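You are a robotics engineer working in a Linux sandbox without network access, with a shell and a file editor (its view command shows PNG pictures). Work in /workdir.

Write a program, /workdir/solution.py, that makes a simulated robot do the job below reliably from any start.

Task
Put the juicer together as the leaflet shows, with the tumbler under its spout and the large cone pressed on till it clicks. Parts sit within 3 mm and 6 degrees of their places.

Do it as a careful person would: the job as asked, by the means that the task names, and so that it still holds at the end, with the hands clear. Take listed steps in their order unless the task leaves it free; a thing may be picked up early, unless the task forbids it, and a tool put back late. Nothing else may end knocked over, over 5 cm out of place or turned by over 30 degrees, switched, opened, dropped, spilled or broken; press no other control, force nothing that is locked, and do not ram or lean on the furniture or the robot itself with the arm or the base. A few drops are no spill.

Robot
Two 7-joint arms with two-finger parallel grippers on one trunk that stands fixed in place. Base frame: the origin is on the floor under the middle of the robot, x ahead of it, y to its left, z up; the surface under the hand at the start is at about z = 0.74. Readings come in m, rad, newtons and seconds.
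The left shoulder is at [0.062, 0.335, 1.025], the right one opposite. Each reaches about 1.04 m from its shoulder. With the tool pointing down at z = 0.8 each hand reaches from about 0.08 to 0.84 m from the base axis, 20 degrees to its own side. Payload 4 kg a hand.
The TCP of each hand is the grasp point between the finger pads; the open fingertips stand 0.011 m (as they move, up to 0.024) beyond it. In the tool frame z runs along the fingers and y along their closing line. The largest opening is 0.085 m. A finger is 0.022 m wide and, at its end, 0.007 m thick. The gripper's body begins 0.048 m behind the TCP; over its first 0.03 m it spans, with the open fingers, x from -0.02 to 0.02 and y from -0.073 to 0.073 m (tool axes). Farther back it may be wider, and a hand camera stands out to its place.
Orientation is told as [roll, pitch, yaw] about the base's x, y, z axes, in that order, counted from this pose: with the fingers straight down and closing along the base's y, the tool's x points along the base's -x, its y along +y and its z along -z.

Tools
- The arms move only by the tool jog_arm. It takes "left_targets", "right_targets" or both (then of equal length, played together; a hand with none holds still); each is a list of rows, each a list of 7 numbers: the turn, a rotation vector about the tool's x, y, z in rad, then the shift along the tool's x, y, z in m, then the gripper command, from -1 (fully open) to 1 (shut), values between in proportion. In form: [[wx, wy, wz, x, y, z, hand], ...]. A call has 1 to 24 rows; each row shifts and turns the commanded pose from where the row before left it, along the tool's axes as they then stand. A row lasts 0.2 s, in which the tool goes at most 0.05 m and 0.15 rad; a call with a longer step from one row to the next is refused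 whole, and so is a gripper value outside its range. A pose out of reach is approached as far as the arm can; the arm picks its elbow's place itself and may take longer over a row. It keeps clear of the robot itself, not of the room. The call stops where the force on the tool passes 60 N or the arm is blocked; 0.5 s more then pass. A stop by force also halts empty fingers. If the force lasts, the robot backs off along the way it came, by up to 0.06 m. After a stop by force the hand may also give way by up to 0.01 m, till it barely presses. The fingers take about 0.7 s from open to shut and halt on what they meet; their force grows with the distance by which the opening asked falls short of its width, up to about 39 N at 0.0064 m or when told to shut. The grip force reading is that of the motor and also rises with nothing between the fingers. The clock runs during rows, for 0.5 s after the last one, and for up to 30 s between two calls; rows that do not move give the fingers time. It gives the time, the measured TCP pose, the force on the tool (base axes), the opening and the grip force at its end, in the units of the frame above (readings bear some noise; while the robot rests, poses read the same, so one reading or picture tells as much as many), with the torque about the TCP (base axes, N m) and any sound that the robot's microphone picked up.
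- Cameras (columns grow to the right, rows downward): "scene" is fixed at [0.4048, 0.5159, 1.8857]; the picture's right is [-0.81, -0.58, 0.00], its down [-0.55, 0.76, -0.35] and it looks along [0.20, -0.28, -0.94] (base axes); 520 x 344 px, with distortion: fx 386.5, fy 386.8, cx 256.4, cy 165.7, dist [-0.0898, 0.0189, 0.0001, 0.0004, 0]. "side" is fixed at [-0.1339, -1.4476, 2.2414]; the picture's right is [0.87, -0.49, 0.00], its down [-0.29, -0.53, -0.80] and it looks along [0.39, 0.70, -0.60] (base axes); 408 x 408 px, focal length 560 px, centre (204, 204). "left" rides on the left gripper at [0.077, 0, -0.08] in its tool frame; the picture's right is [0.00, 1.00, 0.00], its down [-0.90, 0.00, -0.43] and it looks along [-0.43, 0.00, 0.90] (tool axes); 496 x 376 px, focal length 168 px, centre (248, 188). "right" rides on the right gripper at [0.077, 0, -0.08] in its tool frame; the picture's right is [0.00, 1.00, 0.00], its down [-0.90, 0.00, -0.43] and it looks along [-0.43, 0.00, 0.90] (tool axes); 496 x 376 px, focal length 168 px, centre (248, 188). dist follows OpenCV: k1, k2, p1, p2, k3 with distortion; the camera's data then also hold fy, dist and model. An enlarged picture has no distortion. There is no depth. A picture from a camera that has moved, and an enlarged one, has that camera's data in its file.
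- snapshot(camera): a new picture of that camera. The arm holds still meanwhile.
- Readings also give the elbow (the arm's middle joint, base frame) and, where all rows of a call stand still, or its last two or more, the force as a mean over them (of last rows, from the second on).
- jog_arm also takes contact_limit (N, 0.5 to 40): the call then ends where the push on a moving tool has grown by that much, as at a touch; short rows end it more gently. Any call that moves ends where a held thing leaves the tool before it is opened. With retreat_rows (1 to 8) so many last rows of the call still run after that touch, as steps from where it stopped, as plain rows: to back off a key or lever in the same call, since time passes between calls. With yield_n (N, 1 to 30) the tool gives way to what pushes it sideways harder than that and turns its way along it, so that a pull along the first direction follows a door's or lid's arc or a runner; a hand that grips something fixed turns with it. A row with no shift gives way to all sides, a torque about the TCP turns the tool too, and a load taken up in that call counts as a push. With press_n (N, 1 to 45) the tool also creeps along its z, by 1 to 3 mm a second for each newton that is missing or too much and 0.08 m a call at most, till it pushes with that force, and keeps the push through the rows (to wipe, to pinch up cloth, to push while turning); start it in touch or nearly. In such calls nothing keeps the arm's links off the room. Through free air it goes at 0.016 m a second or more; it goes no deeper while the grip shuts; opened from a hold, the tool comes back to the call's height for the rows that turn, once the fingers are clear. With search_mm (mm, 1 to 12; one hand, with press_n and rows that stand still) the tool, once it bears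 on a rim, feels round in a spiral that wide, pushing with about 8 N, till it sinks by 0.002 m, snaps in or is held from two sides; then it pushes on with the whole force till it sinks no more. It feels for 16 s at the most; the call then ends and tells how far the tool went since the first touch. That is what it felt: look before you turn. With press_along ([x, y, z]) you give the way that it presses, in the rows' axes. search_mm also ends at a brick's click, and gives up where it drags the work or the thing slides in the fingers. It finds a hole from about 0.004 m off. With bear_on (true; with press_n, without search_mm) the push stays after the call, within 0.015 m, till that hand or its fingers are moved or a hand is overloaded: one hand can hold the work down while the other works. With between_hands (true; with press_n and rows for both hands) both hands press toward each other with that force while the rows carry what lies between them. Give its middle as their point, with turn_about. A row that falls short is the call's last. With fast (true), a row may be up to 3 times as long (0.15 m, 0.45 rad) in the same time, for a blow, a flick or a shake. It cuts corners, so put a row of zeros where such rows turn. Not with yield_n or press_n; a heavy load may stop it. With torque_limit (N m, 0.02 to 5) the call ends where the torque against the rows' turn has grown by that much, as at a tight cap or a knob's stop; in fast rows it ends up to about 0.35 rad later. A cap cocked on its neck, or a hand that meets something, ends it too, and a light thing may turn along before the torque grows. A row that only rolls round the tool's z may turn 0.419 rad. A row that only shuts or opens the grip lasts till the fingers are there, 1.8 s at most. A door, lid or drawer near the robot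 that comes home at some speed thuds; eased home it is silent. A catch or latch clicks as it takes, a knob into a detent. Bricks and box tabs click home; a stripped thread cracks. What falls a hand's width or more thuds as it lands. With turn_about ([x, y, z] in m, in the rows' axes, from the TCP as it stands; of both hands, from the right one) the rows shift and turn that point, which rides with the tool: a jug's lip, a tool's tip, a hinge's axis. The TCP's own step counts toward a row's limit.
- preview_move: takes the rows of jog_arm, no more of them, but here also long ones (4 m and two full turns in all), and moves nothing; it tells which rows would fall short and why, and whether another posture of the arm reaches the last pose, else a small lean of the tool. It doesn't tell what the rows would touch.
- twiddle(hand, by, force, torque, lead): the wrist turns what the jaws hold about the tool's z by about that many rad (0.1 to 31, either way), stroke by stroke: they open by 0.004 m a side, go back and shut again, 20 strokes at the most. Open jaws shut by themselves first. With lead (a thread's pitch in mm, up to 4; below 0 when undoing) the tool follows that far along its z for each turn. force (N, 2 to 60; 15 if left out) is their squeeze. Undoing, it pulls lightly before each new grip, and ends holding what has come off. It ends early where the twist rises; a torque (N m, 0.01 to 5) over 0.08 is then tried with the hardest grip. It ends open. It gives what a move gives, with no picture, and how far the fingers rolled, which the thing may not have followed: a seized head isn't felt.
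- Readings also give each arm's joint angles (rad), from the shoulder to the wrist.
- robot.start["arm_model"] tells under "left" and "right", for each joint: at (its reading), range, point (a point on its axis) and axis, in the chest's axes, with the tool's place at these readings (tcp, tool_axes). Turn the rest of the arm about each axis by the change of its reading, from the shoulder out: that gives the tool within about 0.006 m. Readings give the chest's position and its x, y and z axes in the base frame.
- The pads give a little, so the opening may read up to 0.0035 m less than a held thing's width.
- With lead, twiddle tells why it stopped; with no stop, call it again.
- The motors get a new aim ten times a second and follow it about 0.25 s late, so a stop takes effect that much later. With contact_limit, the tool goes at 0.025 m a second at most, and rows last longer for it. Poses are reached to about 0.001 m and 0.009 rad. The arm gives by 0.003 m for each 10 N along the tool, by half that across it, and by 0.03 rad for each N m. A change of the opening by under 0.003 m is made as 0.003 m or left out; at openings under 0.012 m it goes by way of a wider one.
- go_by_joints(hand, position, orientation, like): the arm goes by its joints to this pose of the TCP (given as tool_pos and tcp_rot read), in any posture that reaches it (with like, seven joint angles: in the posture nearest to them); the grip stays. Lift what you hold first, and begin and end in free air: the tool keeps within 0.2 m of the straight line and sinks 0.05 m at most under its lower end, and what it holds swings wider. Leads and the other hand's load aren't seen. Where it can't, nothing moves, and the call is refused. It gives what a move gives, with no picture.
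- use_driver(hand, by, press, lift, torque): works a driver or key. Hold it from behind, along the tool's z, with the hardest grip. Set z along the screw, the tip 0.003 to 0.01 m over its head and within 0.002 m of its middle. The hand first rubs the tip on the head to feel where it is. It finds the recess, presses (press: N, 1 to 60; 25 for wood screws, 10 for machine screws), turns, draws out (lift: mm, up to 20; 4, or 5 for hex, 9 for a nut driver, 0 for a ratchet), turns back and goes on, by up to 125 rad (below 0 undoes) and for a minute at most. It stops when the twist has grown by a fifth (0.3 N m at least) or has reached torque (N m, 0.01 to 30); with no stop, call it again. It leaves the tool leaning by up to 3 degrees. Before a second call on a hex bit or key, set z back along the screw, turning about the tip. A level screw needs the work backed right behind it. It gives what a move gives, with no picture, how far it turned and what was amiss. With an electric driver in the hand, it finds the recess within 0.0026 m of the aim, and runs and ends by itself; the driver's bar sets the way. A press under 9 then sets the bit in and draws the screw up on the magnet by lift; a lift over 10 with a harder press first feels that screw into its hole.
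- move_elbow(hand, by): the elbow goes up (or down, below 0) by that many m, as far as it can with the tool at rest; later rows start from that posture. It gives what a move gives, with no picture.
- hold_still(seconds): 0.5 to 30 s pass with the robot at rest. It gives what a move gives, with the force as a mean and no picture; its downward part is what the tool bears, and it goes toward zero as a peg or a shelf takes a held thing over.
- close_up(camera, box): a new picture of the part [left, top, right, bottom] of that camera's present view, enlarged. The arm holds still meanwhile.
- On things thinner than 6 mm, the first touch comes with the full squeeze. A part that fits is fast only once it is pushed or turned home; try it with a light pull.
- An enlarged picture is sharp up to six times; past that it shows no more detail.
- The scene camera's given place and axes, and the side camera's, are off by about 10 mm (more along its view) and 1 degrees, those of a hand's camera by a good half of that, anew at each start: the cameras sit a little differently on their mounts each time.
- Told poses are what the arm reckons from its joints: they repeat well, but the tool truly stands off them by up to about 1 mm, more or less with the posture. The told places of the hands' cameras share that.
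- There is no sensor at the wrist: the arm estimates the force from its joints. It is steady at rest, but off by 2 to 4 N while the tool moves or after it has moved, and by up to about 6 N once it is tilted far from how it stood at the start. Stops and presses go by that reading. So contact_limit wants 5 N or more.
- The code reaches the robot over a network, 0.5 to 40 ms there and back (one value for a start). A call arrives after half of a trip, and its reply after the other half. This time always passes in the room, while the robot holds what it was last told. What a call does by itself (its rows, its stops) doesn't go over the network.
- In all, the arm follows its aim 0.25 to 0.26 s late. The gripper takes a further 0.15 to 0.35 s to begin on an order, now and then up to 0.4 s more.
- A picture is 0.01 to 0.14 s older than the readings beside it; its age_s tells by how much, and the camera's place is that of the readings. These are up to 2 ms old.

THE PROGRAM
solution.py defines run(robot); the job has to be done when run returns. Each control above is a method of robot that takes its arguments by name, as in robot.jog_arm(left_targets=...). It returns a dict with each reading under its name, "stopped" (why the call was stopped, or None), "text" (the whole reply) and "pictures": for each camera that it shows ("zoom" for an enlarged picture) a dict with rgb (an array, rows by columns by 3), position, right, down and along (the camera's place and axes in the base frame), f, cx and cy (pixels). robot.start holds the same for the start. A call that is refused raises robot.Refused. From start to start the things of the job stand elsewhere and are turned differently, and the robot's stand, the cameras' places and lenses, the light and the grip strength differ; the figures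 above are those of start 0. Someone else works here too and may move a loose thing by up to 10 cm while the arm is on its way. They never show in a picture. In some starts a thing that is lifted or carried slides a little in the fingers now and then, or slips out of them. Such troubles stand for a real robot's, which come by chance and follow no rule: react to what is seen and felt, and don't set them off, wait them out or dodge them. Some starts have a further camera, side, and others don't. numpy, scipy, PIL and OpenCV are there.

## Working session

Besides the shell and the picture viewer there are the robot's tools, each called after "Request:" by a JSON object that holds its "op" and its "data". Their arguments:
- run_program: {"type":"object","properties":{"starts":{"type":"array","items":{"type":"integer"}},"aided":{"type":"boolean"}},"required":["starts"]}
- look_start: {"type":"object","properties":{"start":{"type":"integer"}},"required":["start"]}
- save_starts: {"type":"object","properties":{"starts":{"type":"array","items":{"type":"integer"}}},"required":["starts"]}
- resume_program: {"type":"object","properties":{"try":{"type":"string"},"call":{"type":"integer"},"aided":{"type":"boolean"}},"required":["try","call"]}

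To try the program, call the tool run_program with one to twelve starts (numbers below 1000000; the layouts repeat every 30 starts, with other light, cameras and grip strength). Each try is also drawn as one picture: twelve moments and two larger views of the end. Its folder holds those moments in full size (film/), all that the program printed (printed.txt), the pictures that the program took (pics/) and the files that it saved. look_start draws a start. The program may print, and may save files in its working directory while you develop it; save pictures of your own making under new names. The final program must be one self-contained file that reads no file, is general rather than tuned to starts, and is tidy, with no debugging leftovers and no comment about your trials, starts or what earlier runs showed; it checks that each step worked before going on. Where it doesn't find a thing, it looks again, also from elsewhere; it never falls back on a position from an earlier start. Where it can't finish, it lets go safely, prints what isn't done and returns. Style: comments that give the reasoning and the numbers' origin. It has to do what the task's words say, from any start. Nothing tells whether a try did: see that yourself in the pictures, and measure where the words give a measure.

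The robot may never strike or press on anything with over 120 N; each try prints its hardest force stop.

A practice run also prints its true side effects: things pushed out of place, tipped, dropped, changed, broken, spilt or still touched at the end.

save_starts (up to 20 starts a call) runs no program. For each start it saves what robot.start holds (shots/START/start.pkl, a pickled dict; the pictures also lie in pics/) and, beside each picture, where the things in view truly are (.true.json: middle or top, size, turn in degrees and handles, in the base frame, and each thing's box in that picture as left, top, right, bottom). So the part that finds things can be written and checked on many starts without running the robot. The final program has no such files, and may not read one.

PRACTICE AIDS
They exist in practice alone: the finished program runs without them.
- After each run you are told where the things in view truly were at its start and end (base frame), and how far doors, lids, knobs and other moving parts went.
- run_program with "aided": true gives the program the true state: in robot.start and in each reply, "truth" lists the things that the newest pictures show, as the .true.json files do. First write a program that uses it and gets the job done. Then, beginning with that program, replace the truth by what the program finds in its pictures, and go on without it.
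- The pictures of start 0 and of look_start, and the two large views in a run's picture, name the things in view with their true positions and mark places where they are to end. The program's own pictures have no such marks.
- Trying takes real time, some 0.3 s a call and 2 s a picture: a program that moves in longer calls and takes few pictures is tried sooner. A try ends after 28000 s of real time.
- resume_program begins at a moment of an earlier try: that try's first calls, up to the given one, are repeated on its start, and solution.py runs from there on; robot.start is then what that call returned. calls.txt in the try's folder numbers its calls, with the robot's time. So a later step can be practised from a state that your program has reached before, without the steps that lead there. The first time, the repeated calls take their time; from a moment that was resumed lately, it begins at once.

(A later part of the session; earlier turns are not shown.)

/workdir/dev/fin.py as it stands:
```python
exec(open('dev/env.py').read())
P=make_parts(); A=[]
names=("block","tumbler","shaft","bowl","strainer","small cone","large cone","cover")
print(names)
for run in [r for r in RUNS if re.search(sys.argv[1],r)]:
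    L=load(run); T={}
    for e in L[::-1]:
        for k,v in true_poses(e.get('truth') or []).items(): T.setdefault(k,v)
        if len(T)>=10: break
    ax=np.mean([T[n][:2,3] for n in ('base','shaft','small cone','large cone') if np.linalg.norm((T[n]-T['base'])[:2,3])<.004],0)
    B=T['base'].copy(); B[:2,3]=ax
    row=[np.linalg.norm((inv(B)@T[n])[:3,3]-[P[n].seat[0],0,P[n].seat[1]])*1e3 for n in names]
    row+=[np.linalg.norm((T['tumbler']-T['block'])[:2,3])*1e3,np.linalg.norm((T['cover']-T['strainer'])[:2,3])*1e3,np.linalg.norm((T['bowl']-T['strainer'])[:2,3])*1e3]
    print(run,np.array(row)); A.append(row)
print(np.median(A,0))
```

Request:
{"op": "run_program", "data": {"starts": [125,98,127,128,129,130,131,132,133,134,135,136], "aided": true}}

```text
start 125: the program ran to its end; ended at 668 s after 402 calls; force stops 0; side effects: none; picture: runs/027_start125/film.png
truly, at the start (base frame, m): juicer base middle [0.681, 0.086, 0.8], turned -76.0 degrees; drip block middle [0.463, 0.199, 0.748], turned -14.0 degrees; amber tumbler middle [0.411, 0.023, 0.774], turned 50.0 degrees; drive shaft middle [0.506, -0.15, 0.777], turned -66.0 degrees; juice bowl middle [0.603, 0.287, 0.764], turned -95.0 degrees; pulp strainer middle [0.724, -0.13, 0.76], turned -100.0 degrees; small cone middle [0.429, 0.333, 0.764], turned -4.0 degrees; dust cover middle [0.563, 0.459, 0.78], turned -74.0 degrees; large cone middle [0.538, -0.331, 0.771], turned 22.0 degrees; shaft stand middle [0.506, -0.15, 0.749], turned -66.0 degrees
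truly, at the end (base frame, m): juicer base middle [0.681, 0.086, 0.8], turned -76.0 degrees; drip block middle [0.61, 0.069, 0.762], turned -76.0 degrees; amber tumbler middle [0.61, 0.068, 0.804], turned 65.0 degrees; drive shaft middle [0.716, 0.095, 0.878], turned -16.0 degrees; juice bowl middle [0.701, 0.09, 0.869], turned -76.0 degrees; pulp strainer middle [0.716, 0.094, 0.89], turned -87.0 degrees; small cone middle [0.717, 0.095, 0.9], turned 44.0 degrees; dust cover middle [0.716, 0.094, 0.936], turned -150.0 degrees; large cone middle [0.717, 0.095, 0.907], turned 135.0 degrees

start 98: the program ran to its end; ended at 566 s after 371 calls; force stops 0; side effects: none; picture: runs/027_start98/film.png
truly, at the start (base frame, m): juicer base middle [0.683, 0.139, 0.8], turned -88.0 degrees; drip block middle [0.433, 0.408, 0.748], turned 3.0 degrees; amber tumbler middle [0.536, -0.212, 0.774], turned 105.0 degrees; drive shaft middle [0.587, -0.027, 0.777], turned -88.0 degrees; juice bowl middle [0.701, 0.325, 0.764], turned -111.0 degrees; pulp strainer middle [0.786, -0.123, 0.76], turned 57.0 degrees; small cone middle [0.452, 0.164, 0.764], turned -18.0 degrees; dust cover middle [0.686, 0.549, 0.78], turned 173.0 degrees; large cone middle [0.73, -0.334, 0.771], turned 122.0 degrees; shaft stand middle [0.587, -0.027, 0.749], turned -88.0 degrees
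truly, at the end (base frame, m): juicer base middle [0.683, 0.139, 0.8], turned -88.0 degrees; drip block middle [0.609, 0.136, 0.762], turned -88.0 degrees; amber tumbler middle [0.609, 0.136, 0.804], turned 137.0 degrees; drive shaft middle [0.719, 0.141, 0.878], turned -87.0 degrees; juice bowl middle [0.703, 0.139, 0.869], turned -87.0 degrees; pulp strainer middle [0.719, 0.14, 0.89], turned 60.0 degrees; small cone middle [0.719, 0.14, 0.9], turned -87.0 degrees; dust cover middle [0.719, 0.141, 0.936], turned 145.0 degrees; large cone middle [0.719, 0.14, 0.907], turned -133.0 degrees

start 127: the program ran to its end; ended at 580 s after 383 calls; force stops 0; side effects: none; picture: runs/027_start127/film.png
truly, at the start (base frame, m): juicer base middle [0.635, 0.012, 0.8], turned -89.0 degrees; drip block middle [0.488, -0.141, 0.748], turned 83.0 degrees; amber tumbler middle [0.377, -0.208, 0.774], turned -152.0 degrees; drive shaft middle [0.537, -0.219, 0.777], turned -102.0 degrees; juice bowl middle [0.657, 0.223, 0.764], turned -98.0 degrees; pulp strainer middle [0.863, -0.103, 0.76], turned -83.0 degrees; small cone middle [0.79, 0.035, 0.764], turned -79.0 degrees; dust cover middle [0.616, 0.426, 0.78], turned -128.0 degrees; large cone middle [0.643, -0.292, 0.771], turned -40.0 degrees; shaft stand middle [0.537, -0.219, 0.749], turned -102.0 degrees
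truly, at the end (base frame, m): juicer base middle [0.596, 0.013, 0.8], turned -89.0 degrees; drip block middle [0.522, 0.01, 0.762], turned 91.0 degrees; amber tumbler middle [0.522, 0.01, 0.804], turned -121.0 degrees; drive shaft middle [0.632, 0.014, 0.878], turned -87.0 degrees; juice bowl middle [0.616, 0.013, 0.869], turned -88.0 degrees; pulp strainer middle [0.631, 0.014, 0.89], turned -65.0 degrees; small cone middle [0.632, 0.014, 0.9], turned -26.0 degrees; dust cover middle [0.633, 0.014, 0.936], turned -157.0 degrees; large cone middle [0.632, 0.014, 0.907], turned -13.0 degrees; shaft stand middle [0.537, -0.219, 0.749], turned -102.0 degrees

start 128: the program ran to its end; ended at 962 s after 498 calls; force stops 0; side effects: none; picture: runs/027_start128/film.png
truly, at the start (base frame, m): juicer base middle [0.683, 0.139, 0.8], turned -88.0 degrees; drip block middle [0.433, 0.408, 0.748], turned 3.0 degrees; amber tumbler middle [0.536, -0.212, 0.774], turned 105.0 degrees; drive shaft middle [0.587, -0.027, 0.777], turned -88.0 degrees; juice bowl middle [0.701, 0.325, 0.764], turned -111.0 degrees; pulp strainer middle [0.786, -0.123, 0.76], turned 57.0 degrees; small cone middle [0.452, 0.164, 0.764], turned -18.0 degrees; dust cover middle [0.686, 0.549, 0.78], turned 173.0 degrees; large cone middle [0.73, -0.334, 0.771], turned 122.0 degrees; shaft stand middle [0.587, -0.027, 0.749], turned -88.0 degrees
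truly, at the end (base frame, m): juicer base middle [0.683, 0.139, 0.8], turned -88.0 degrees; drip block middle [0.609, 0.136, 0.762], turned -88.0 degrees; amber tumbler middle [0.608, 0.136, 0.804], turned 137.0 degrees; drive shaft middle [0.719, 0.141, 0.878], turned -88.0 degrees; juice bowl middle [0.702, 0.141, 0.869], turned -88.0 degrees; pulp strainer middle [0.718, 0.142, 0.89], turned 59.0 degrees; small cone middle [0.719, 0.141, 0.9], turned -88.0 degrees; dust cover middle [0.718, 0.141, 0.936], turned 130.0 degrees; large cone middle [0.719, 0.141, 0.907], turned -101.0 degrees

start 129: the program ran to its end; ended at 604 s after 385 calls; force stops 0; side effects: none; picture: runs/027_start129/film.png
truly, at the start (base frame, m): juicer base middle [0.609, 0.11, 0.8], turned -92.0 degrees; drip block middle [0.47, 0.245, 0.748], turned -57.0 degrees; amber tumbler middle [0.784, 0.133, 0.774], turned 26.0 degrees; drive shaft middle [0.63, -0.077, 0.777], turned -85.0 degrees; juice bowl middle [0.694, 0.297, 0.764], turned -114.0 degrees; pulp strainer middle [0.773, -0.132, 0.76], turned -82.0 degrees; small cone middle [0.442, 0.388, 0.764], turned 31.0 degrees; dust cover middle [0.631, 0.538, 0.78], turned -178.0 degrees; large cone middle [0.459, -0.145, 0.771], turned -73.0 degrees; shaft stand middle [0.63, -0.077, 0.749], turned -85.0 degrees
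truly, at the end (base frame, m): juicer base middle [0.609, 0.11, 0.8], turned -92.0 degrees; drip block middle [0.535, 0.111, 0.762], turned -92.0 degrees; amber tumbler middle [0.536, 0.112, 0.804], turned 55.0 degrees; drive shaft middle [0.645, 0.108, 0.878], turned -92.0 degrees; juice bowl middle [0.629, 0.109, 0.869], turned -92.0 degrees; pulp strainer middle [0.645, 0.109, 0.89], turned -53.0 degrees; small cone middle [0.646, 0.108, 0.9], turned 28.0 degrees; dust cover middle [0.646, 0.108, 0.936], turned 136.0 degrees; large cone middle [0.646, 0.108, 0.907], turned -46.0 degrees

start 130: the program ran to its end; ended at 717 s after 461 calls; force stops 0; side effects: none; picture: runs/027_start130/film.png
truly, at the start (base frame, m): juicer base middle [0.64, 0.121, 0.8], turned -94.0 degrees; drip block middle [0.395, 0.303, 0.748], turned -81.0 degrees; amber tumbler middle [0.719, -0.303, 0.774], turned -108.0 degrees; drive shaft middle [0.409, 0.006, 0.777], turned -132.0 degrees; juice bowl middle [0.688, 0.324, 0.764], turned -111.0 degrees; pulp strainer middle [0.723, -0.124, 0.76], turned 29.0 degrees; small cone middle [0.427, 0.393, 0.764], turned 131.0 degrees; dust cover middle [0.687, 0.56, 0.78], turned -93.0 degrees; large cone middle [0.407, -0.18, 0.771], turned 158.0 degrees; shaft stand middle [0.409, 0.006, 0.749], turned -132.0 degrees
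truly, at the end (base frame, m): juicer base middle [0.64, 0.121, 0.8], turned -94.0 degrees; drip block middle [0.566, 0.126, 0.762], turned -94.0 degrees; amber tumbler middle [0.565, 0.126, 0.804], turned -67.0 degrees; drive shaft middle [0.676, 0.119, 0.878], turned -95.0 degrees; juice bowl middle [0.66, 0.12, 0.869], turned -94.0 degrees; pulp strainer middle [0.676, 0.118, 0.89], turned 40.0 degrees; small cone middle [0.676, 0.119, 0.9], turned -155.0 degrees; dust cover middle [0.677, 0.118, 0.936], turned -130.0 degrees; large cone middle [0.676, 0.119, 0.907], turned -19.0 degrees

start 131: the program ran to its end; ended at 511 s after 342 calls; force stops 0; side effects: none; picture: runs/027_start131/film.png
truly, at the start (base frame, m): juicer base middle [0.648, 0.09, 0.8], turned -89.0 degrees; drip block middle [0.466, 0.177, 0.748], turned 118.0 degrees; amber tumbler middle [0.365, 0.07, 0.774], turned -140.0 degrees; drive shaft middle [0.521, -0.15, 0.777], turned -110.0 degrees; juice bowl middle [0.7, 0.278, 0.764], turned -111.0 degrees; pulp strainer middle [0.7, -0.108, 0.76], turned -98.0 degrees; small cone middle [0.428, 0.371, 0.764], turned -82.0 degrees; dust cover middle [0.623, 0.561, 0.78], turned -73.0 degrees; large cone middle [0.486, -0.242, 0.771], turned -174.0 degrees; shaft stand middle [0.521, -0.15, 0.749], turned -110.0 degrees
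truly, at the end (base frame, m): juicer base middle [0.648, 0.09, 0.8], turned -89.0 degrees; drip block middle [0.575, 0.088, 0.762], turned 91.0 degrees; amber tumbler middle [0.574, 0.088, 0.804], turned -124.0 degrees; drive shaft middle [0.684, 0.091, 0.878], turned -89.0 degrees; juice bowl middle [0.668, 0.091, 0.869], turned -89.0 degrees; pulp strainer middle [0.684, 0.092, 0.89], turned -81.0 degrees; small cone middle [0.684, 0.091, 0.9], turned 150.0 degrees; dust cover middle [0.684, 0.092, 0.936], turned -113.0 degrees; large cone middle [0.684, 0.091, 0.907], turned -144.0 degrees

start 132: the program ran to its end; ended at 650 s after 390 calls; force stops 0; side effects: none; picture: runs/027_start132/film.png
truly, at the start (base frame, m): juicer base middle [0.469, 0.124, 0.8], turned -109.0 degrees; drip block middle [0.622, 0.391, 0.748], turned 121.0 degrees; amber tumbler middle [0.571, -0.111, 0.774], turned -89.0 degrees; drive shaft middle [0.563, -0.305, 0.777], turned -84.0 degrees; juice bowl middle [0.726, 0.172, 0.764], turned -118.0 degrees; pulp strainer middle [0.721, -0.292, 0.76], turned 145.0 degrees; small cone middle [0.533, 0.365, 0.764], turned -89.0 degrees; dust cover middle [0.766, 0.399, 0.78], turned -81.0 degrees; large cone middle [0.408, -0.348, 0.771], turned -154.0 degrees; shaft stand middle [0.563, -0.305, 0.749], turned -84.0 degrees
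truly, at the end (base frame, m): juicer base middle [0.469, 0.124, 0.8], turned -109.0 degrees; drip block middle [0.399, 0.149, 0.762], turned 71.0 degrees; amber tumbler middle [0.399, 0.149, 0.804], turned -63.0 degrees; drive shaft middle [0.503, 0.113, 0.878], turned -51.0 degrees; juice bowl middle [0.489, 0.118, 0.869], turned -109.0 degrees; pulp strainer middle [0.505, 0.113, 0.89], turned -175.0 degrees; small cone middle [0.503, 0.112, 0.9], turned -111.0 degrees; dust cover middle [0.506, 0.113, 0.936], turned -116.0 degrees; large cone middle [0.503, 0.112, 0.907], turned -34.0 degrees; shaft stand middle [0.563, -0.305, 0.749], turned -84.0 degrees

start 133: the program ran to its end; ended at 556 s after 356 calls; force stops 0; side effects: none; picture: runs/027_start133/film.png
truly, at the start (base frame, m): juicer base middle [0.623, -0.068, 0.8], turned -94.0 degrees; drip block middle [0.463, 0.247, 0.748], turned -83.0 degrees; amber tumbler middle [0.449, 0.02, 0.774], turned -10.0 degrees; drive shaft middle [0.527, -0.245, 0.777], turned -109.0 degrees; juice bowl middle [0.689, 0.124, 0.764], turned -113.0 degrees; pulp strainer middle [0.696, -0.294, 0.76], turned 50.0 degrees; small cone middle [0.552, 0.177, 0.764], turned -6.0 degrees; dust cover middle [0.73, 0.343, 0.78], turned -70.0 degrees; large cone middle [0.497, -0.405, 0.771], turned 33.0 degrees; shaft stand middle [0.527, -0.245, 0.749], turned -109.0 degrees
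truly, at the end (base frame, m): juicer base middle [0.623, -0.068, 0.8], turned -94.0 degrees; drip block middle [0.55, -0.062, 0.762], turned -94.0 degrees; amber tumbler middle [0.55, -0.063, 0.804], turned -14.0 degrees; drive shaft middle [0.66, -0.071, 0.878], turned -94.0 degrees; juice bowl middle [0.644, -0.07, 0.869], turned -95.0 degrees; pulp strainer middle [0.661, -0.071, 0.89], turned 74.0 degrees; small cone middle [0.66, -0.071, 0.9], turned -33.0 degrees; dust cover middle [0.661, -0.071, 0.936], turned -90.0 degrees; large cone middle [0.66, -0.071, 0.907], turned 11.0 degrees; shaft stand middle [0.526, -0.245, 0.749], turned -109.0 degrees

start 134: the program ran to its end; ended at 582 s after 374 calls; force stops 0; side effects: none; picture: runs/027_start134/film.png
truly, at the start (base frame, m): juicer base middle [0.672, 0.149, 0.8], turned -86.0 degrees; drip block middle [0.497, 0.303, 0.748], turned 48.0 degrees; amber tumbler middle [0.725, -0.22, 0.774], turned 167.0 degrees; drive shaft middle [0.473, -0.028, 0.777], turned -84.0 degrees; juice bowl middle [0.696, 0.358, 0.764], turned -112.0 degrees; pulp strainer middle [0.807, -0.063, 0.76], turned 180.0 degrees; small cone middle [0.533, 0.45, 0.764], turned 32.0 degrees; dust cover middle [0.664, 0.573, 0.78], turned 117.0 degrees; large cone middle [0.64, -0.014, 0.771], turned 146.0 degrees; shaft stand middle [0.473, -0.028, 0.749], turned -84.0 degrees
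truly, at the end (base frame, m): juicer base middle [0.672, 0.149, 0.8], turned -86.0 degrees; drip block middle [0.598, 0.143, 0.762], turned -86.0 degrees; amber tumbler middle [0.598, 0.143, 0.804], turned -159.0 degrees; drive shaft middle [0.708, 0.151, 0.878], turned -86.0 degrees; juice bowl middle [0.693, 0.15, 0.869], turned -86.0 degrees; pulp strainer middle [0.708, 0.152, 0.89], turned -146.0 degrees; small cone middle [0.709, 0.151, 0.9], turned 94.0 degrees; dust cover middle [0.707, 0.152, 0.936], turned 73.0 degrees; large cone middle [0.709, 0.151, 0.907], turned 154.0 degrees

start 135: the program ran to its end; ended at 581 s after 381 calls; force stops 0; side effects: none; picture: runs/027_start135/film.png
truly, at the start (base frame, m): juicer base middle [0.642, 0.135, 0.8], turned -92.0 degrees; drip block middle [0.45, 0.097, 0.748], turned 152.0 degrees; amber tumbler middle [0.722, -0.265, 0.774], turned -81.0 degrees; drive shaft middle [0.607, -0.14, 0.777], turned -84.0 degrees; juice bowl middle [0.708, 0.33, 0.764], turned -119.0 degrees; pulp strainer middle [0.783, -0.076, 0.76], turned 5.0 degrees; small cone middle [0.551, 0.278, 0.764], turned -123.0 degrees; dust cover middle [0.733, 0.553, 0.78], turned 71.0 degrees; large cone middle [0.485, -0.03, 0.771], turned 119.0 degrees; shaft stand middle [0.607, -0.14, 0.749], turned -84.0 degrees
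truly, at the end (base frame, m): juicer base middle [0.642, 0.135, 0.8], turned -92.0 degrees; drip block middle [0.568, 0.137, 0.762], turned -91.0 degrees; amber tumbler middle [0.568, 0.136, 0.804], turned -38.0 degrees; drive shaft middle [0.678, 0.134, 0.878], turned -92.0 degrees; juice bowl middle [0.662, 0.133, 0.869], turned -91.0 degrees; pulp strainer middle [0.678, 0.133, 0.89], turned 17.0 degrees; small cone middle [0.678, 0.133, 0.9], turned -152.0 degrees; dust cover middle [0.677, 0.133, 0.936], turned 39.0 degrees; large cone middle [0.678, 0.133, 0.907], turned 133.0 degrees

start 136: the program ran to its end; ended at 519 s after 364 calls; force stops 0; side effects: none; picture: runs/027_start136/film.png
truly, at the start (base frame, m): juicer base middle [0.616, 0.01, 0.8], turned -88.0 degrees; drip block middle [0.413, 0.311, 0.748], turned -166.0 degrees; amber tumbler middle [0.478, 0.164, 0.774], turned 94.0 degrees; drive shaft middle [0.396, -0.174, 0.777], turned -113.0 degrees; juice bowl middle [0.682, 0.189, 0.764], turned -113.0 degrees; pulp strainer middle [0.737, -0.183, 0.76], turned 103.0 degrees; small cone middle [0.459, -0.024, 0.764], turned 179.0 degrees; dust cover middle [0.686, 0.424, 0.78], turned -158.0 degrees; large cone middle [0.583, -0.171, 0.771], turned 159.0 degrees; shaft stand middle [0.396, -0.174, 0.749], turned -113.0 degrees
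truly, at the end (base frame, m): juicer base middle [0.616, 0.01, 0.8], turned -88.0 degrees; drip block middle [0.543, 0.007, 0.762], turned 92.0 degrees; amber tumbler middle [0.542, 0.008, 0.804], turned 81.0 degrees; drive shaft middle [0.653, 0.011, 0.878], turned -88.0 degrees; juice bowl middle [0.637, 0.011, 0.869], turned -89.0 degrees; pulp strainer middle [0.653, 0.011, 0.89], turned 120.0 degrees; small cone middle [0.653, 0.012, 0.9], turned 152.0 degrees; dust cover middle [0.653, 0.012, 0.936], turned 159.0 degrees; large cone middle [0.653, 0.012, 0.907], turned 167.0 degrees
```

```bash
cd /workdir; cp -r src dev/src_027; cat > dev/rep.sh <<'E'
#!/bin/bash
cd /workdir
for r in runs/$1_*; do echo -n "${r#*start}: "; tail -1 $r/trace.txt | sed 's/  */ /g' | tr '\n' ' '; awk '/find_sag/&&NF==5{printf "%s ",$5} /attend ========/{n=$5 $6} /misfit/&&$4<9{printf "%s %s|",substr(n,1,2),$4}' $r/trace.txt; echo; grep -E "TROUBLE|STOP" $r/trace.txt | grep -v "held thing" | sed 's/  */ /g' | cut -c1-110; done
E
chmod +x dev/rep.sh; dev/rep.sh 027; python dev/fin.py '^027'; sed -n '/======== large cone/,$p' runs/027_start132/trace.txt | cut -c1-150 | sed 's/  */ /g' | grep -v "examine" | tail -32
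```

```text
125:  402 668.4 END OK 1.2 real 1878 cpu 101 0.2 2.7 bl 0.50|tu 0.14|sh 0.14|bo 0.09|st 0.08|sm 0.02|la 0.14|co 0.46|tu 0.48|
 272 420.9 STOP? force [ 5.4 -0.4 -13.3] cone/seat:small cone/work_in:small cone
 292 487.9 STOP stopped in row 3 (left hand): it sank and bears again, or is held from two sides; the commande
127:  383 580.4 END OK 1.7 real 1409 cpu 116 -0.9 -0.2 bl 0.17|tu 0.33|sh 0.07|bo 0.10|st 0.20|sm 0.28|la 0.20|co 0.31|tu 0.38|
128:  498 962.1 END OK 2.0 real 2323 cpu 129 0.2 0.2 bl 0.23|tu 0.33|sh 0.05|bo 0.15|st 0.03|sm 0.22|sm 0.18|sm 0.11|co 0.41|tu 0.42|
 312 493.8 TROUBLE in work_in it does not go down
 320 521.9 TROUBLE in set_down something is in the way under it
 326 544.5 TROUBLE in set_down something is in the way under it
 333 568.0 TROUBLE in set_down something is in the way under it
 339 590.9 TROUBLE in set_down something is in the way under it
 345 614.7 TROUBLE in set_down something is in the way under it
 351 637.0 TROUBLE in set_down something is in the way under it
 357 659.5 TROUBLE in set_down something is in the way under it
 363 685.2 TROUBLE in set_down something is in the way under it
 369 710.7 TROUBLE in set_down something is in the way under it
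 370 715.7 TROUBLE in set_down the right arm did not arrive: it fell short
 377 742.8 TROUBLE in set_down something is in the way under it
 383 766.5 TROUBLE in set_down something is in the way under it
 389 793.5 TROUBLE in set_down something is in the way under it
129:  385 603.7 END OK 1.6 real 1468 cpu 118 0.2 -0.3 bl 0.41|tu 0.22|sh 0.04|bo 0.15|st 0.17|sm 0.22|la 0.22|co 0.09|tu 0.39|
130:  461 716.7 END OK 1.2 real 1694 cpu 132 0.2 0.1 bl 0.18|tu 0.28|sh 0.10|bo 0.26|st 0.16|sm 0.09|la 0.15|co 0.15|tu 0.41|
 282 413.5 TROUBLE in seat it slipped out of the fingers
 406 634.8 TROUBLE in seat it slipped out of the fingers
131:  342 511.2 END OK 1.4 real 1271 cpu 94 0.5 -0.3 bl 0.26|tu 0.06|sh 0.07|bo 0.07|st 0.09|sm 0.24|la 0.18|co 0.34|tu 0.34|
132:  390 650.2 END ['cover'] 3.0 real 1525 cpu 118 -0.6 0.6 bl 0.45|tu 0.20|sh 0.05|bo 0.17|st 0.06|sm 0.19|la 0.06|co 0.37|tu 0.61|
133:  356 556.3 END OK 2.1 real 1345 cpu 108 0.6 -0.5 bl 0.29|tu 0.51|sh 0.06|bo 0.17|st 0.10|sm 0.10|la 0.12|co 0.29|tu 0.46|
134:  374 581.6 END OK 1.2 real 1413 cpu 111 -0.5 -0.0 bl 0.13|tu 0.17|sh 0.01|bo 0.23|st 0.24|sm 0.10|la 0.20|co 0.40|tu 0.13|
 153 293.1 STOP stopped in row 3 (left hand): it sank and bears again, or is held from two sides; the commande
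135:  381 581.2 END OK 1.6 real 1436 cpu 105 -0.6 -0.6 bl 0.14|tu 0.47|sh 0.02|bo 0.12|st 0.05|sm 0.14|la 0.17|co 0.34|tu 0.06|
136:  364 518.6 END OK 1.3 real 1354 cpu 96 0.3 0.3 bl 0.25|tu 0.11|sh 0.04|bo 0.27|st 0.16|sm 0.29|la 0.06|co 0.12|tu 0.26|
98:  371 565.8 END OK 0.7 real 1390 cpu 106 -0.7 -0.9 bl 0.28|tu 0.48|sh 0.07|bo 0.15|st 0.12|sm 0.01|la 0.12|co 0.31|tu 0.17|
('block', 'tumbler', 'shaft', 'bowl', 'strainer', 'small cone', 'large cone', 'cover')
027_start125 [0.7 0.4 0.5 1.1 1.0 0.5 2.1 1.0 1.0 0.0 0.5]
027_start127 [2.0 2.0 0.1 0.3 1.0 0.1 2.0 1.0 0.0 2.0 1.1]
027_start128 [1.0 1.4 0.2 1.3 1.5 0.2 2.0 1.0 1.0 1.0 0.4]
027_start129 [1.2 0.4 0.5 0.6 1.0 0.5 2.1 0.5 1.4 1.4 0.6]
027_start130 [0.6 1.4 0.1 0.0 0.9 0.1 2.0 1.3 1.0 1.0 0.9]
027_start131 [1.4 1.0 0.1 0.4 1.1 0.1 2.0 1.1 1.0 0.0 0.7]
027_start132 [0.9 0.9 0.7 1.2 2.1 0.3 2.0 3.1 0.0 1.0 0.9]
027_start133 [1.2 0.2 0.3 0.6 1.3 0.3 2.0 1.3 1.0 0.0 1.1]
027_start134 [0.9 0.9 0.5 0.5 1.0 0.5 2.1 1.7 0.0 1.0 1.3]
027_start135 [0.3 1.3 0.6 0.7 0.4 0.4 2.0 1.1 1.0 1.0 0.3]
027_start136 [0.7 0.9 0.6 0.4 0.6 0.5 2.1 0.5 1.4 1.0 0.3]
027_start98 [0.5 0.5 0.7 0.5 0.3 0.3 2.0 0.7 0.0 1.0 0.2]
[0.9 0.9 0.5 0.5 1.0 0.3 2.0 1.1 1.0 1.0 0.6]
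 316 519.3 fit confirm2 large cone 0.67 tilt 0.0/0 err [-0.4 -0.2 0.0] moved [-0.8 0.1 0.0]
 319 528.1 fit confirm3 large cone 0.68 tilt 0.0/0 err [-0.4 -0.1 0.0] moved [-0.8 0.2 0.0]
 319 528.1 misfit 0.06 TRUE rel [ -0.7 -1.0 138.0] yaw 75 tilt 0
 319 528.1 click 
 336 555.5 HEARD snap
 338 559.1 click ok
 338 559.1 attend ======== cover
 340 563.8 fit confirm1 cover 0.61 tilt 0.0/0 err [ 0.2 -1.1 0.0] moved [0.6 0.3 0.0]
 342 567.2 fit confirm2 cover 0.72 tilt 0.0/0 err [ 0.2 -1.0 0.0] moved [0.6 0.4 0.0]
 342 567.2 misfit 96.86 
 344 572.2 fit confirm1 base 0.61 tilt 0.0/0 err [-0.1 -0.1 0.0] yaw 0.7 moved [-0.7 -0.3 0.0]
 346 577.7 fit confirm2 base 0.66 tilt 0.0/0 err [0.2 0.2 0.0] yaw -0.1 moved [-0.6 -0.4 0.0]
 347 577.7 fit measure1 large cone 0.65 tilt 0.0/0 err [0.5 0.1 0.0] moved [ 0.3 -0.4 0.0]
 347 577.7 take left lean 10/10
 350 585.8 fit measure1 cover 0.70 tilt 0.0/0 err [-0.5 -1.5 0.0] moved [-0.7 -0.5 0.0]
 357 590.5 fit measure1 cover 0.71 tilt 0.0/0 err [-0.3 -1.3 0.0] moved [0.1 0.2 0.0]
 358 592.5 take gap 23.8
 360 593.4 fit check_hold1 cover 0.69 tilt 0.1/0 err [-0.6 -0.8 -0.2] moved [ 0.3 -0.4 0.0]
 360 593.4 seat 
 363 601.4 fit check_hold1 cover 0.68 tilt 0.3/0 err [-0.8 -0.4 -1.0] moved [ 0.0 -0.0 0.0]
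 364 601.4 work_in TRUE rel [ -1.9 -0.4 212.0] yaw -6 tilt 0
 368 608.8 lower -0.5 F [1.0 0.7 2.5] 
 368 608.8 work_in [ 1.5 -0.2 -0.5]
 376 615.1 fit confirm1 cover 0.64 tilt 0.0/0 err [-1.1 -0.1 0.0] moved [1.5 0.6 0.0]
 378 618.5 fit confirm2 cover 0.73 tilt 0.0/0 err [-1.6 -1.8 0.0] moved [ 1.0 -1.1 0.0]
 378 618.5 misfit 0.37 TRUE rel [ -2.6 -1.6 156.0] yaw -7 tilt 0
 378 618.5 attend ======== tumbler
 379 624.5 unwind left
 384 633.9 fit confirm1 tumbler 0.71 tilt 0.0/0 err [-0.6 0.0 -0.0] moved [-1.5 1.3 0.0]
 387 642.0 fit confirm2 tumbler 0.73 tilt 0.0/0 err [-1.2 -0.0 -0.0] moved [-2.1 1.2 0.0]
 387 642.0 misfit 0.61 TRUE rel [110.3 -0.8 30.0] yaw 46 tilt 0
 390 650.2 END ['cover'] 3.0 real 1525 cpu 118
```

```bash
cd /workdir && sed -n '/======== large cone/,/======== cover/p' runs/027_start128/trace.txt | cut -c1-150 | sed 's/  */ /g' | grep -v "examine" | awk 'NR<32||$1>385' | head -80; cat dev/ov.py; python dev/ov.py 027_start128 $(grep "check_hold1 large" runs/027_start128/trace.txt | head -4 | awk '{printf "%s,",$1}' | sed 's/,$//') "large cone"
```

```text
 278 422.9 attend ======== large cone
 281 430.1 fit confirm1 large cone 0.80 tilt 0.0/0 err [-0.7 -0.1 0.0] moved [ 0.0 -2.3 0.0]
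 281 430.1 misfit 67.86 
 284 435.5 fit confirm1 base 0.59 tilt 0.0/0 err [0.8 0.2 0.0] yaw 0.3 moved [-0.3 -0.2 0.0]
 286 440.0 fit confirm2 base 0.64 tilt 0.0/0 err [ 0.9 -0.0 0.0] yaw 0.6 moved [-0.2 -0.2 0.0]
 286 440.0 take right lean 30/30
 290 449.6 fit measure1 large cone 0.74 tilt 0.0/0 err [-0.4 0.5 0.0] moved [0.3 0.6 0.0]
 297 455.2 fit measure1 large cone 0.65 tilt 0.0/0 err [-0.3 0.0 0.0] moved [ 0.1 -0.5 0.0]
 298 457.1 take gap 58.1
 300 458.0 fit check_hold1 large cone 0.69 tilt 0.0/0 err [-0.2 0.0 0.1] moved [ 0.1 -0.0 0.0]
 300 458.0 seat 
 303 466.4 fit check_hold1 large cone 0.09 tilt 0.3/1 err [-0.6 -0.6 8.6] moved [-0.1 -0.1 0.0]
 304 466.4 work_in TRUE rel [ -1.1 -1.7 190.0] yaw -55 tilt 1
 310 492.4 lower 7.9 F [ 1.8 0.0 10.5] searched
 311 492.4 fit check_hold1 large cone 0.16 tilt 0.6/3 err [-0.5 0.0 8.9] moved [0.0 0.5 0.0]
 312 493.8 TROUBLE in work_in it does not go down
 313 493.8 set_down 
 317 501.7 fit check_hold1 large cone 0.25 tilt 2.1/1 err [ 1.0 0.1 -6.0] moved [ 0.1 1.9 -15.3]
 320 521.9 lower 9.3 F [1.5 1.8 7.5] searched
 320 521.9 TROUBLE in set_down something is in the way under it
 320 521.9 set_down 
 323 524.5 fit check_hold1 large cone 0.21 tilt 3.6/0 err [-1.2 -0.0 -5.9] moved [ 2.0 1.5 -15.0]
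 326 544.5 lower 9.3 F [ 0.4 -1.4 6.8] searched
 326 544.5 TROUBLE in set_down something is in the way under it
 326 544.5 set_down 
 330 548.1 fit check_hold1 large cone 0.13 tilt 0.2/0 err [-0.6 -0.5 9.3] moved [0.6 0.0 0.0]
 333 568.0 lower 9.1 F [ 0.7 -0.8 8.7] searched
 333 568.0 TROUBLE in set_down something is in the way under it
 333 568.0 set_down 
 336 570.7 fit check_hold1 large cone 0.20 tilt 3.6/0 err [ 0.3 -1.6 -7.4] moved [ 1.3 2.5 -16.2]
 339 590.9 lower 9.6 F [-1.0 0.4 10.4] searched
 386 773.6 fit check_hold1 large cone 0.28 tilt 1.1/1 err [ 1.1 0.8 -2.4] moved [ 2.5 9.8 -17.1]
 389 793.5 lower 14.8 F [ 2.6 -1.8 6.1] searched
 389 793.5 TROUBLE in set_down something is in the way under it
 390 794.7 lower 249.8 F [0.3 0.2 2.1] 
 394 800.2 attend ======== small cone
 396 802.0 fit confirm1 base 0.62 tilt 0.0/0 err [-1.5 0.7 0.0] yaw 1.1 moved [-2.4 1.1 0.0]
 398 804.6 fit sight_juicer1 base 0.65 tilt 0.0/0 err [-1.6 1.0 0.0] yaw 1.2 moved [-0.2 0.3 0.0]
 399 804.6 fit confirm1 small cone 0.73 tilt 0.0/0 err [-0.0 -0.2 0.0] yaw -12.1 moved [-1.9 0.3 0.0]
 399 804.6 misfit 0.18 TRUE rel [ 1.0 -0.8 136.0] yaw 0 tilt 0
 401 807.6 fit confirm1 large cone 0.45 tilt 0.6/0 err [ 0.0 -1.2 14.6] moved [2.3 9.6 0.0]
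 403 812.6 fit confirm2 large cone 0.76 tilt 0.1/0 err [-0.1 -0.5 0.9] moved [ 1.9 10.0 -13.7]
 403 812.6 misfit 30.67 
 406 824.2 fit confirm1 base 0.63 tilt 0.0/0 err [-0.6 1.4 0.0] yaw 1.0 moved [0.7 0.9 0.0]
 406 824.2 take left lean -20/-20
 409 830.7 fit measure1 large cone 0.87 tilt 0.0/0 err [1.3 0.1 0.0] moved [1.4 0.6 0.0]
 414 834.9 fit measure1 large cone 0.80 tilt 0.0/0 err [ 0.9 -0.2 0.0] moved [-0.4 -0.3 0.0]
 415 836.9 take gap 57.2
 417 837.9 fit check_hold1 large cone 0.79 tilt 0.0/0 err [0.8 0.0 0.2] moved [-0.1 -0.1 0.0]
 417 837.9 seat 
 419 842.5 fit check_hold1 large cone 0.79 tilt 0.3/0 err [0.6 0.6 0.4] moved [0.0 0.0 0.0]
 420 842.5 fit sight_juicer1 base 0.61 tilt 0.0/0 err [-0.3 1.3 -0.0] yaw 1.0 moved [ 0.3 -0.0 0.0]
 420 842.5 work_in TRUE rel [ 1.9 -1.8 199.0] yaw -14 tilt 0
 426 852.7 lower -1.0 F [-1.5 0.6 11.1] 
 426 852.7 work_in [ 1.2 -0.5 -1.0]
 433 863.3 fit sight_juicer1 base 0.73 tilt 0.0/0 err [-0.3 1.3 -0.0] yaw 1.0 moved [ 0.1 -0.1 0.0]
 434 863.3 fit confirm1 large cone 0.68 tilt 0.0/0 err [0.4 0.7 0.0] moved [ 0.8 -0.6 0.0]
 436 868.1 fit confirm2 large cone 0.72 tilt 0.0/0 err [0.4 0.7 0.0] moved [ 0.7 -0.5 0.0]
 438 874.2 fit confirm3 large cone 0.72 tilt 0.0/0 err [0.3 0.7 0.0] moved [ 0.7 -0.5 0.0]
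 438 874.2 misfit 0.11 TRUE rel [ -0.0 -0.7 138.0] yaw -14 tilt 0
 438 874.2 click 
 450 890.5 HEARD snap
 452 894.0 click ok
 452 894.0 attend ======== cover
# overlay of the belief (at the time of the NEXT picture or this one) on pictures: ov.py run n1,n2,... [part]
exec(open('dev/env.py').read())
run=sys.argv[1]; L=load(run); ims=[];lab=[]
E=[L[int(n)] for n in sys.argv[2].split(',')] if sys.argv[2][0].isdigit() else shots(run,sys.argv[2])
for e in E:
    v=bview(run,e); B={n:p for n,p in e['belief'].items() if p is not None}
    names=sys.argv[3].split(',') if len(sys.argv)>3 else []
    im=draw(v,[(one(n),B[n]) for n in names if n in B],2,[(SHAPES[m],p) for m,p in B.items() if m not in names],.7,mask=bool(names))
    ims.append(cv2.resize(im,None,fx=.5,fy=.5,interpolation=cv2.INTER_AREA)); lab.append(f"{e['n']} {e['tag'][-40:]}")
montage(ims,'v/a.png',min(len(ims),3 if len(ims)<10 else 4),1 if len(ims)<10 else .8,lab)
```

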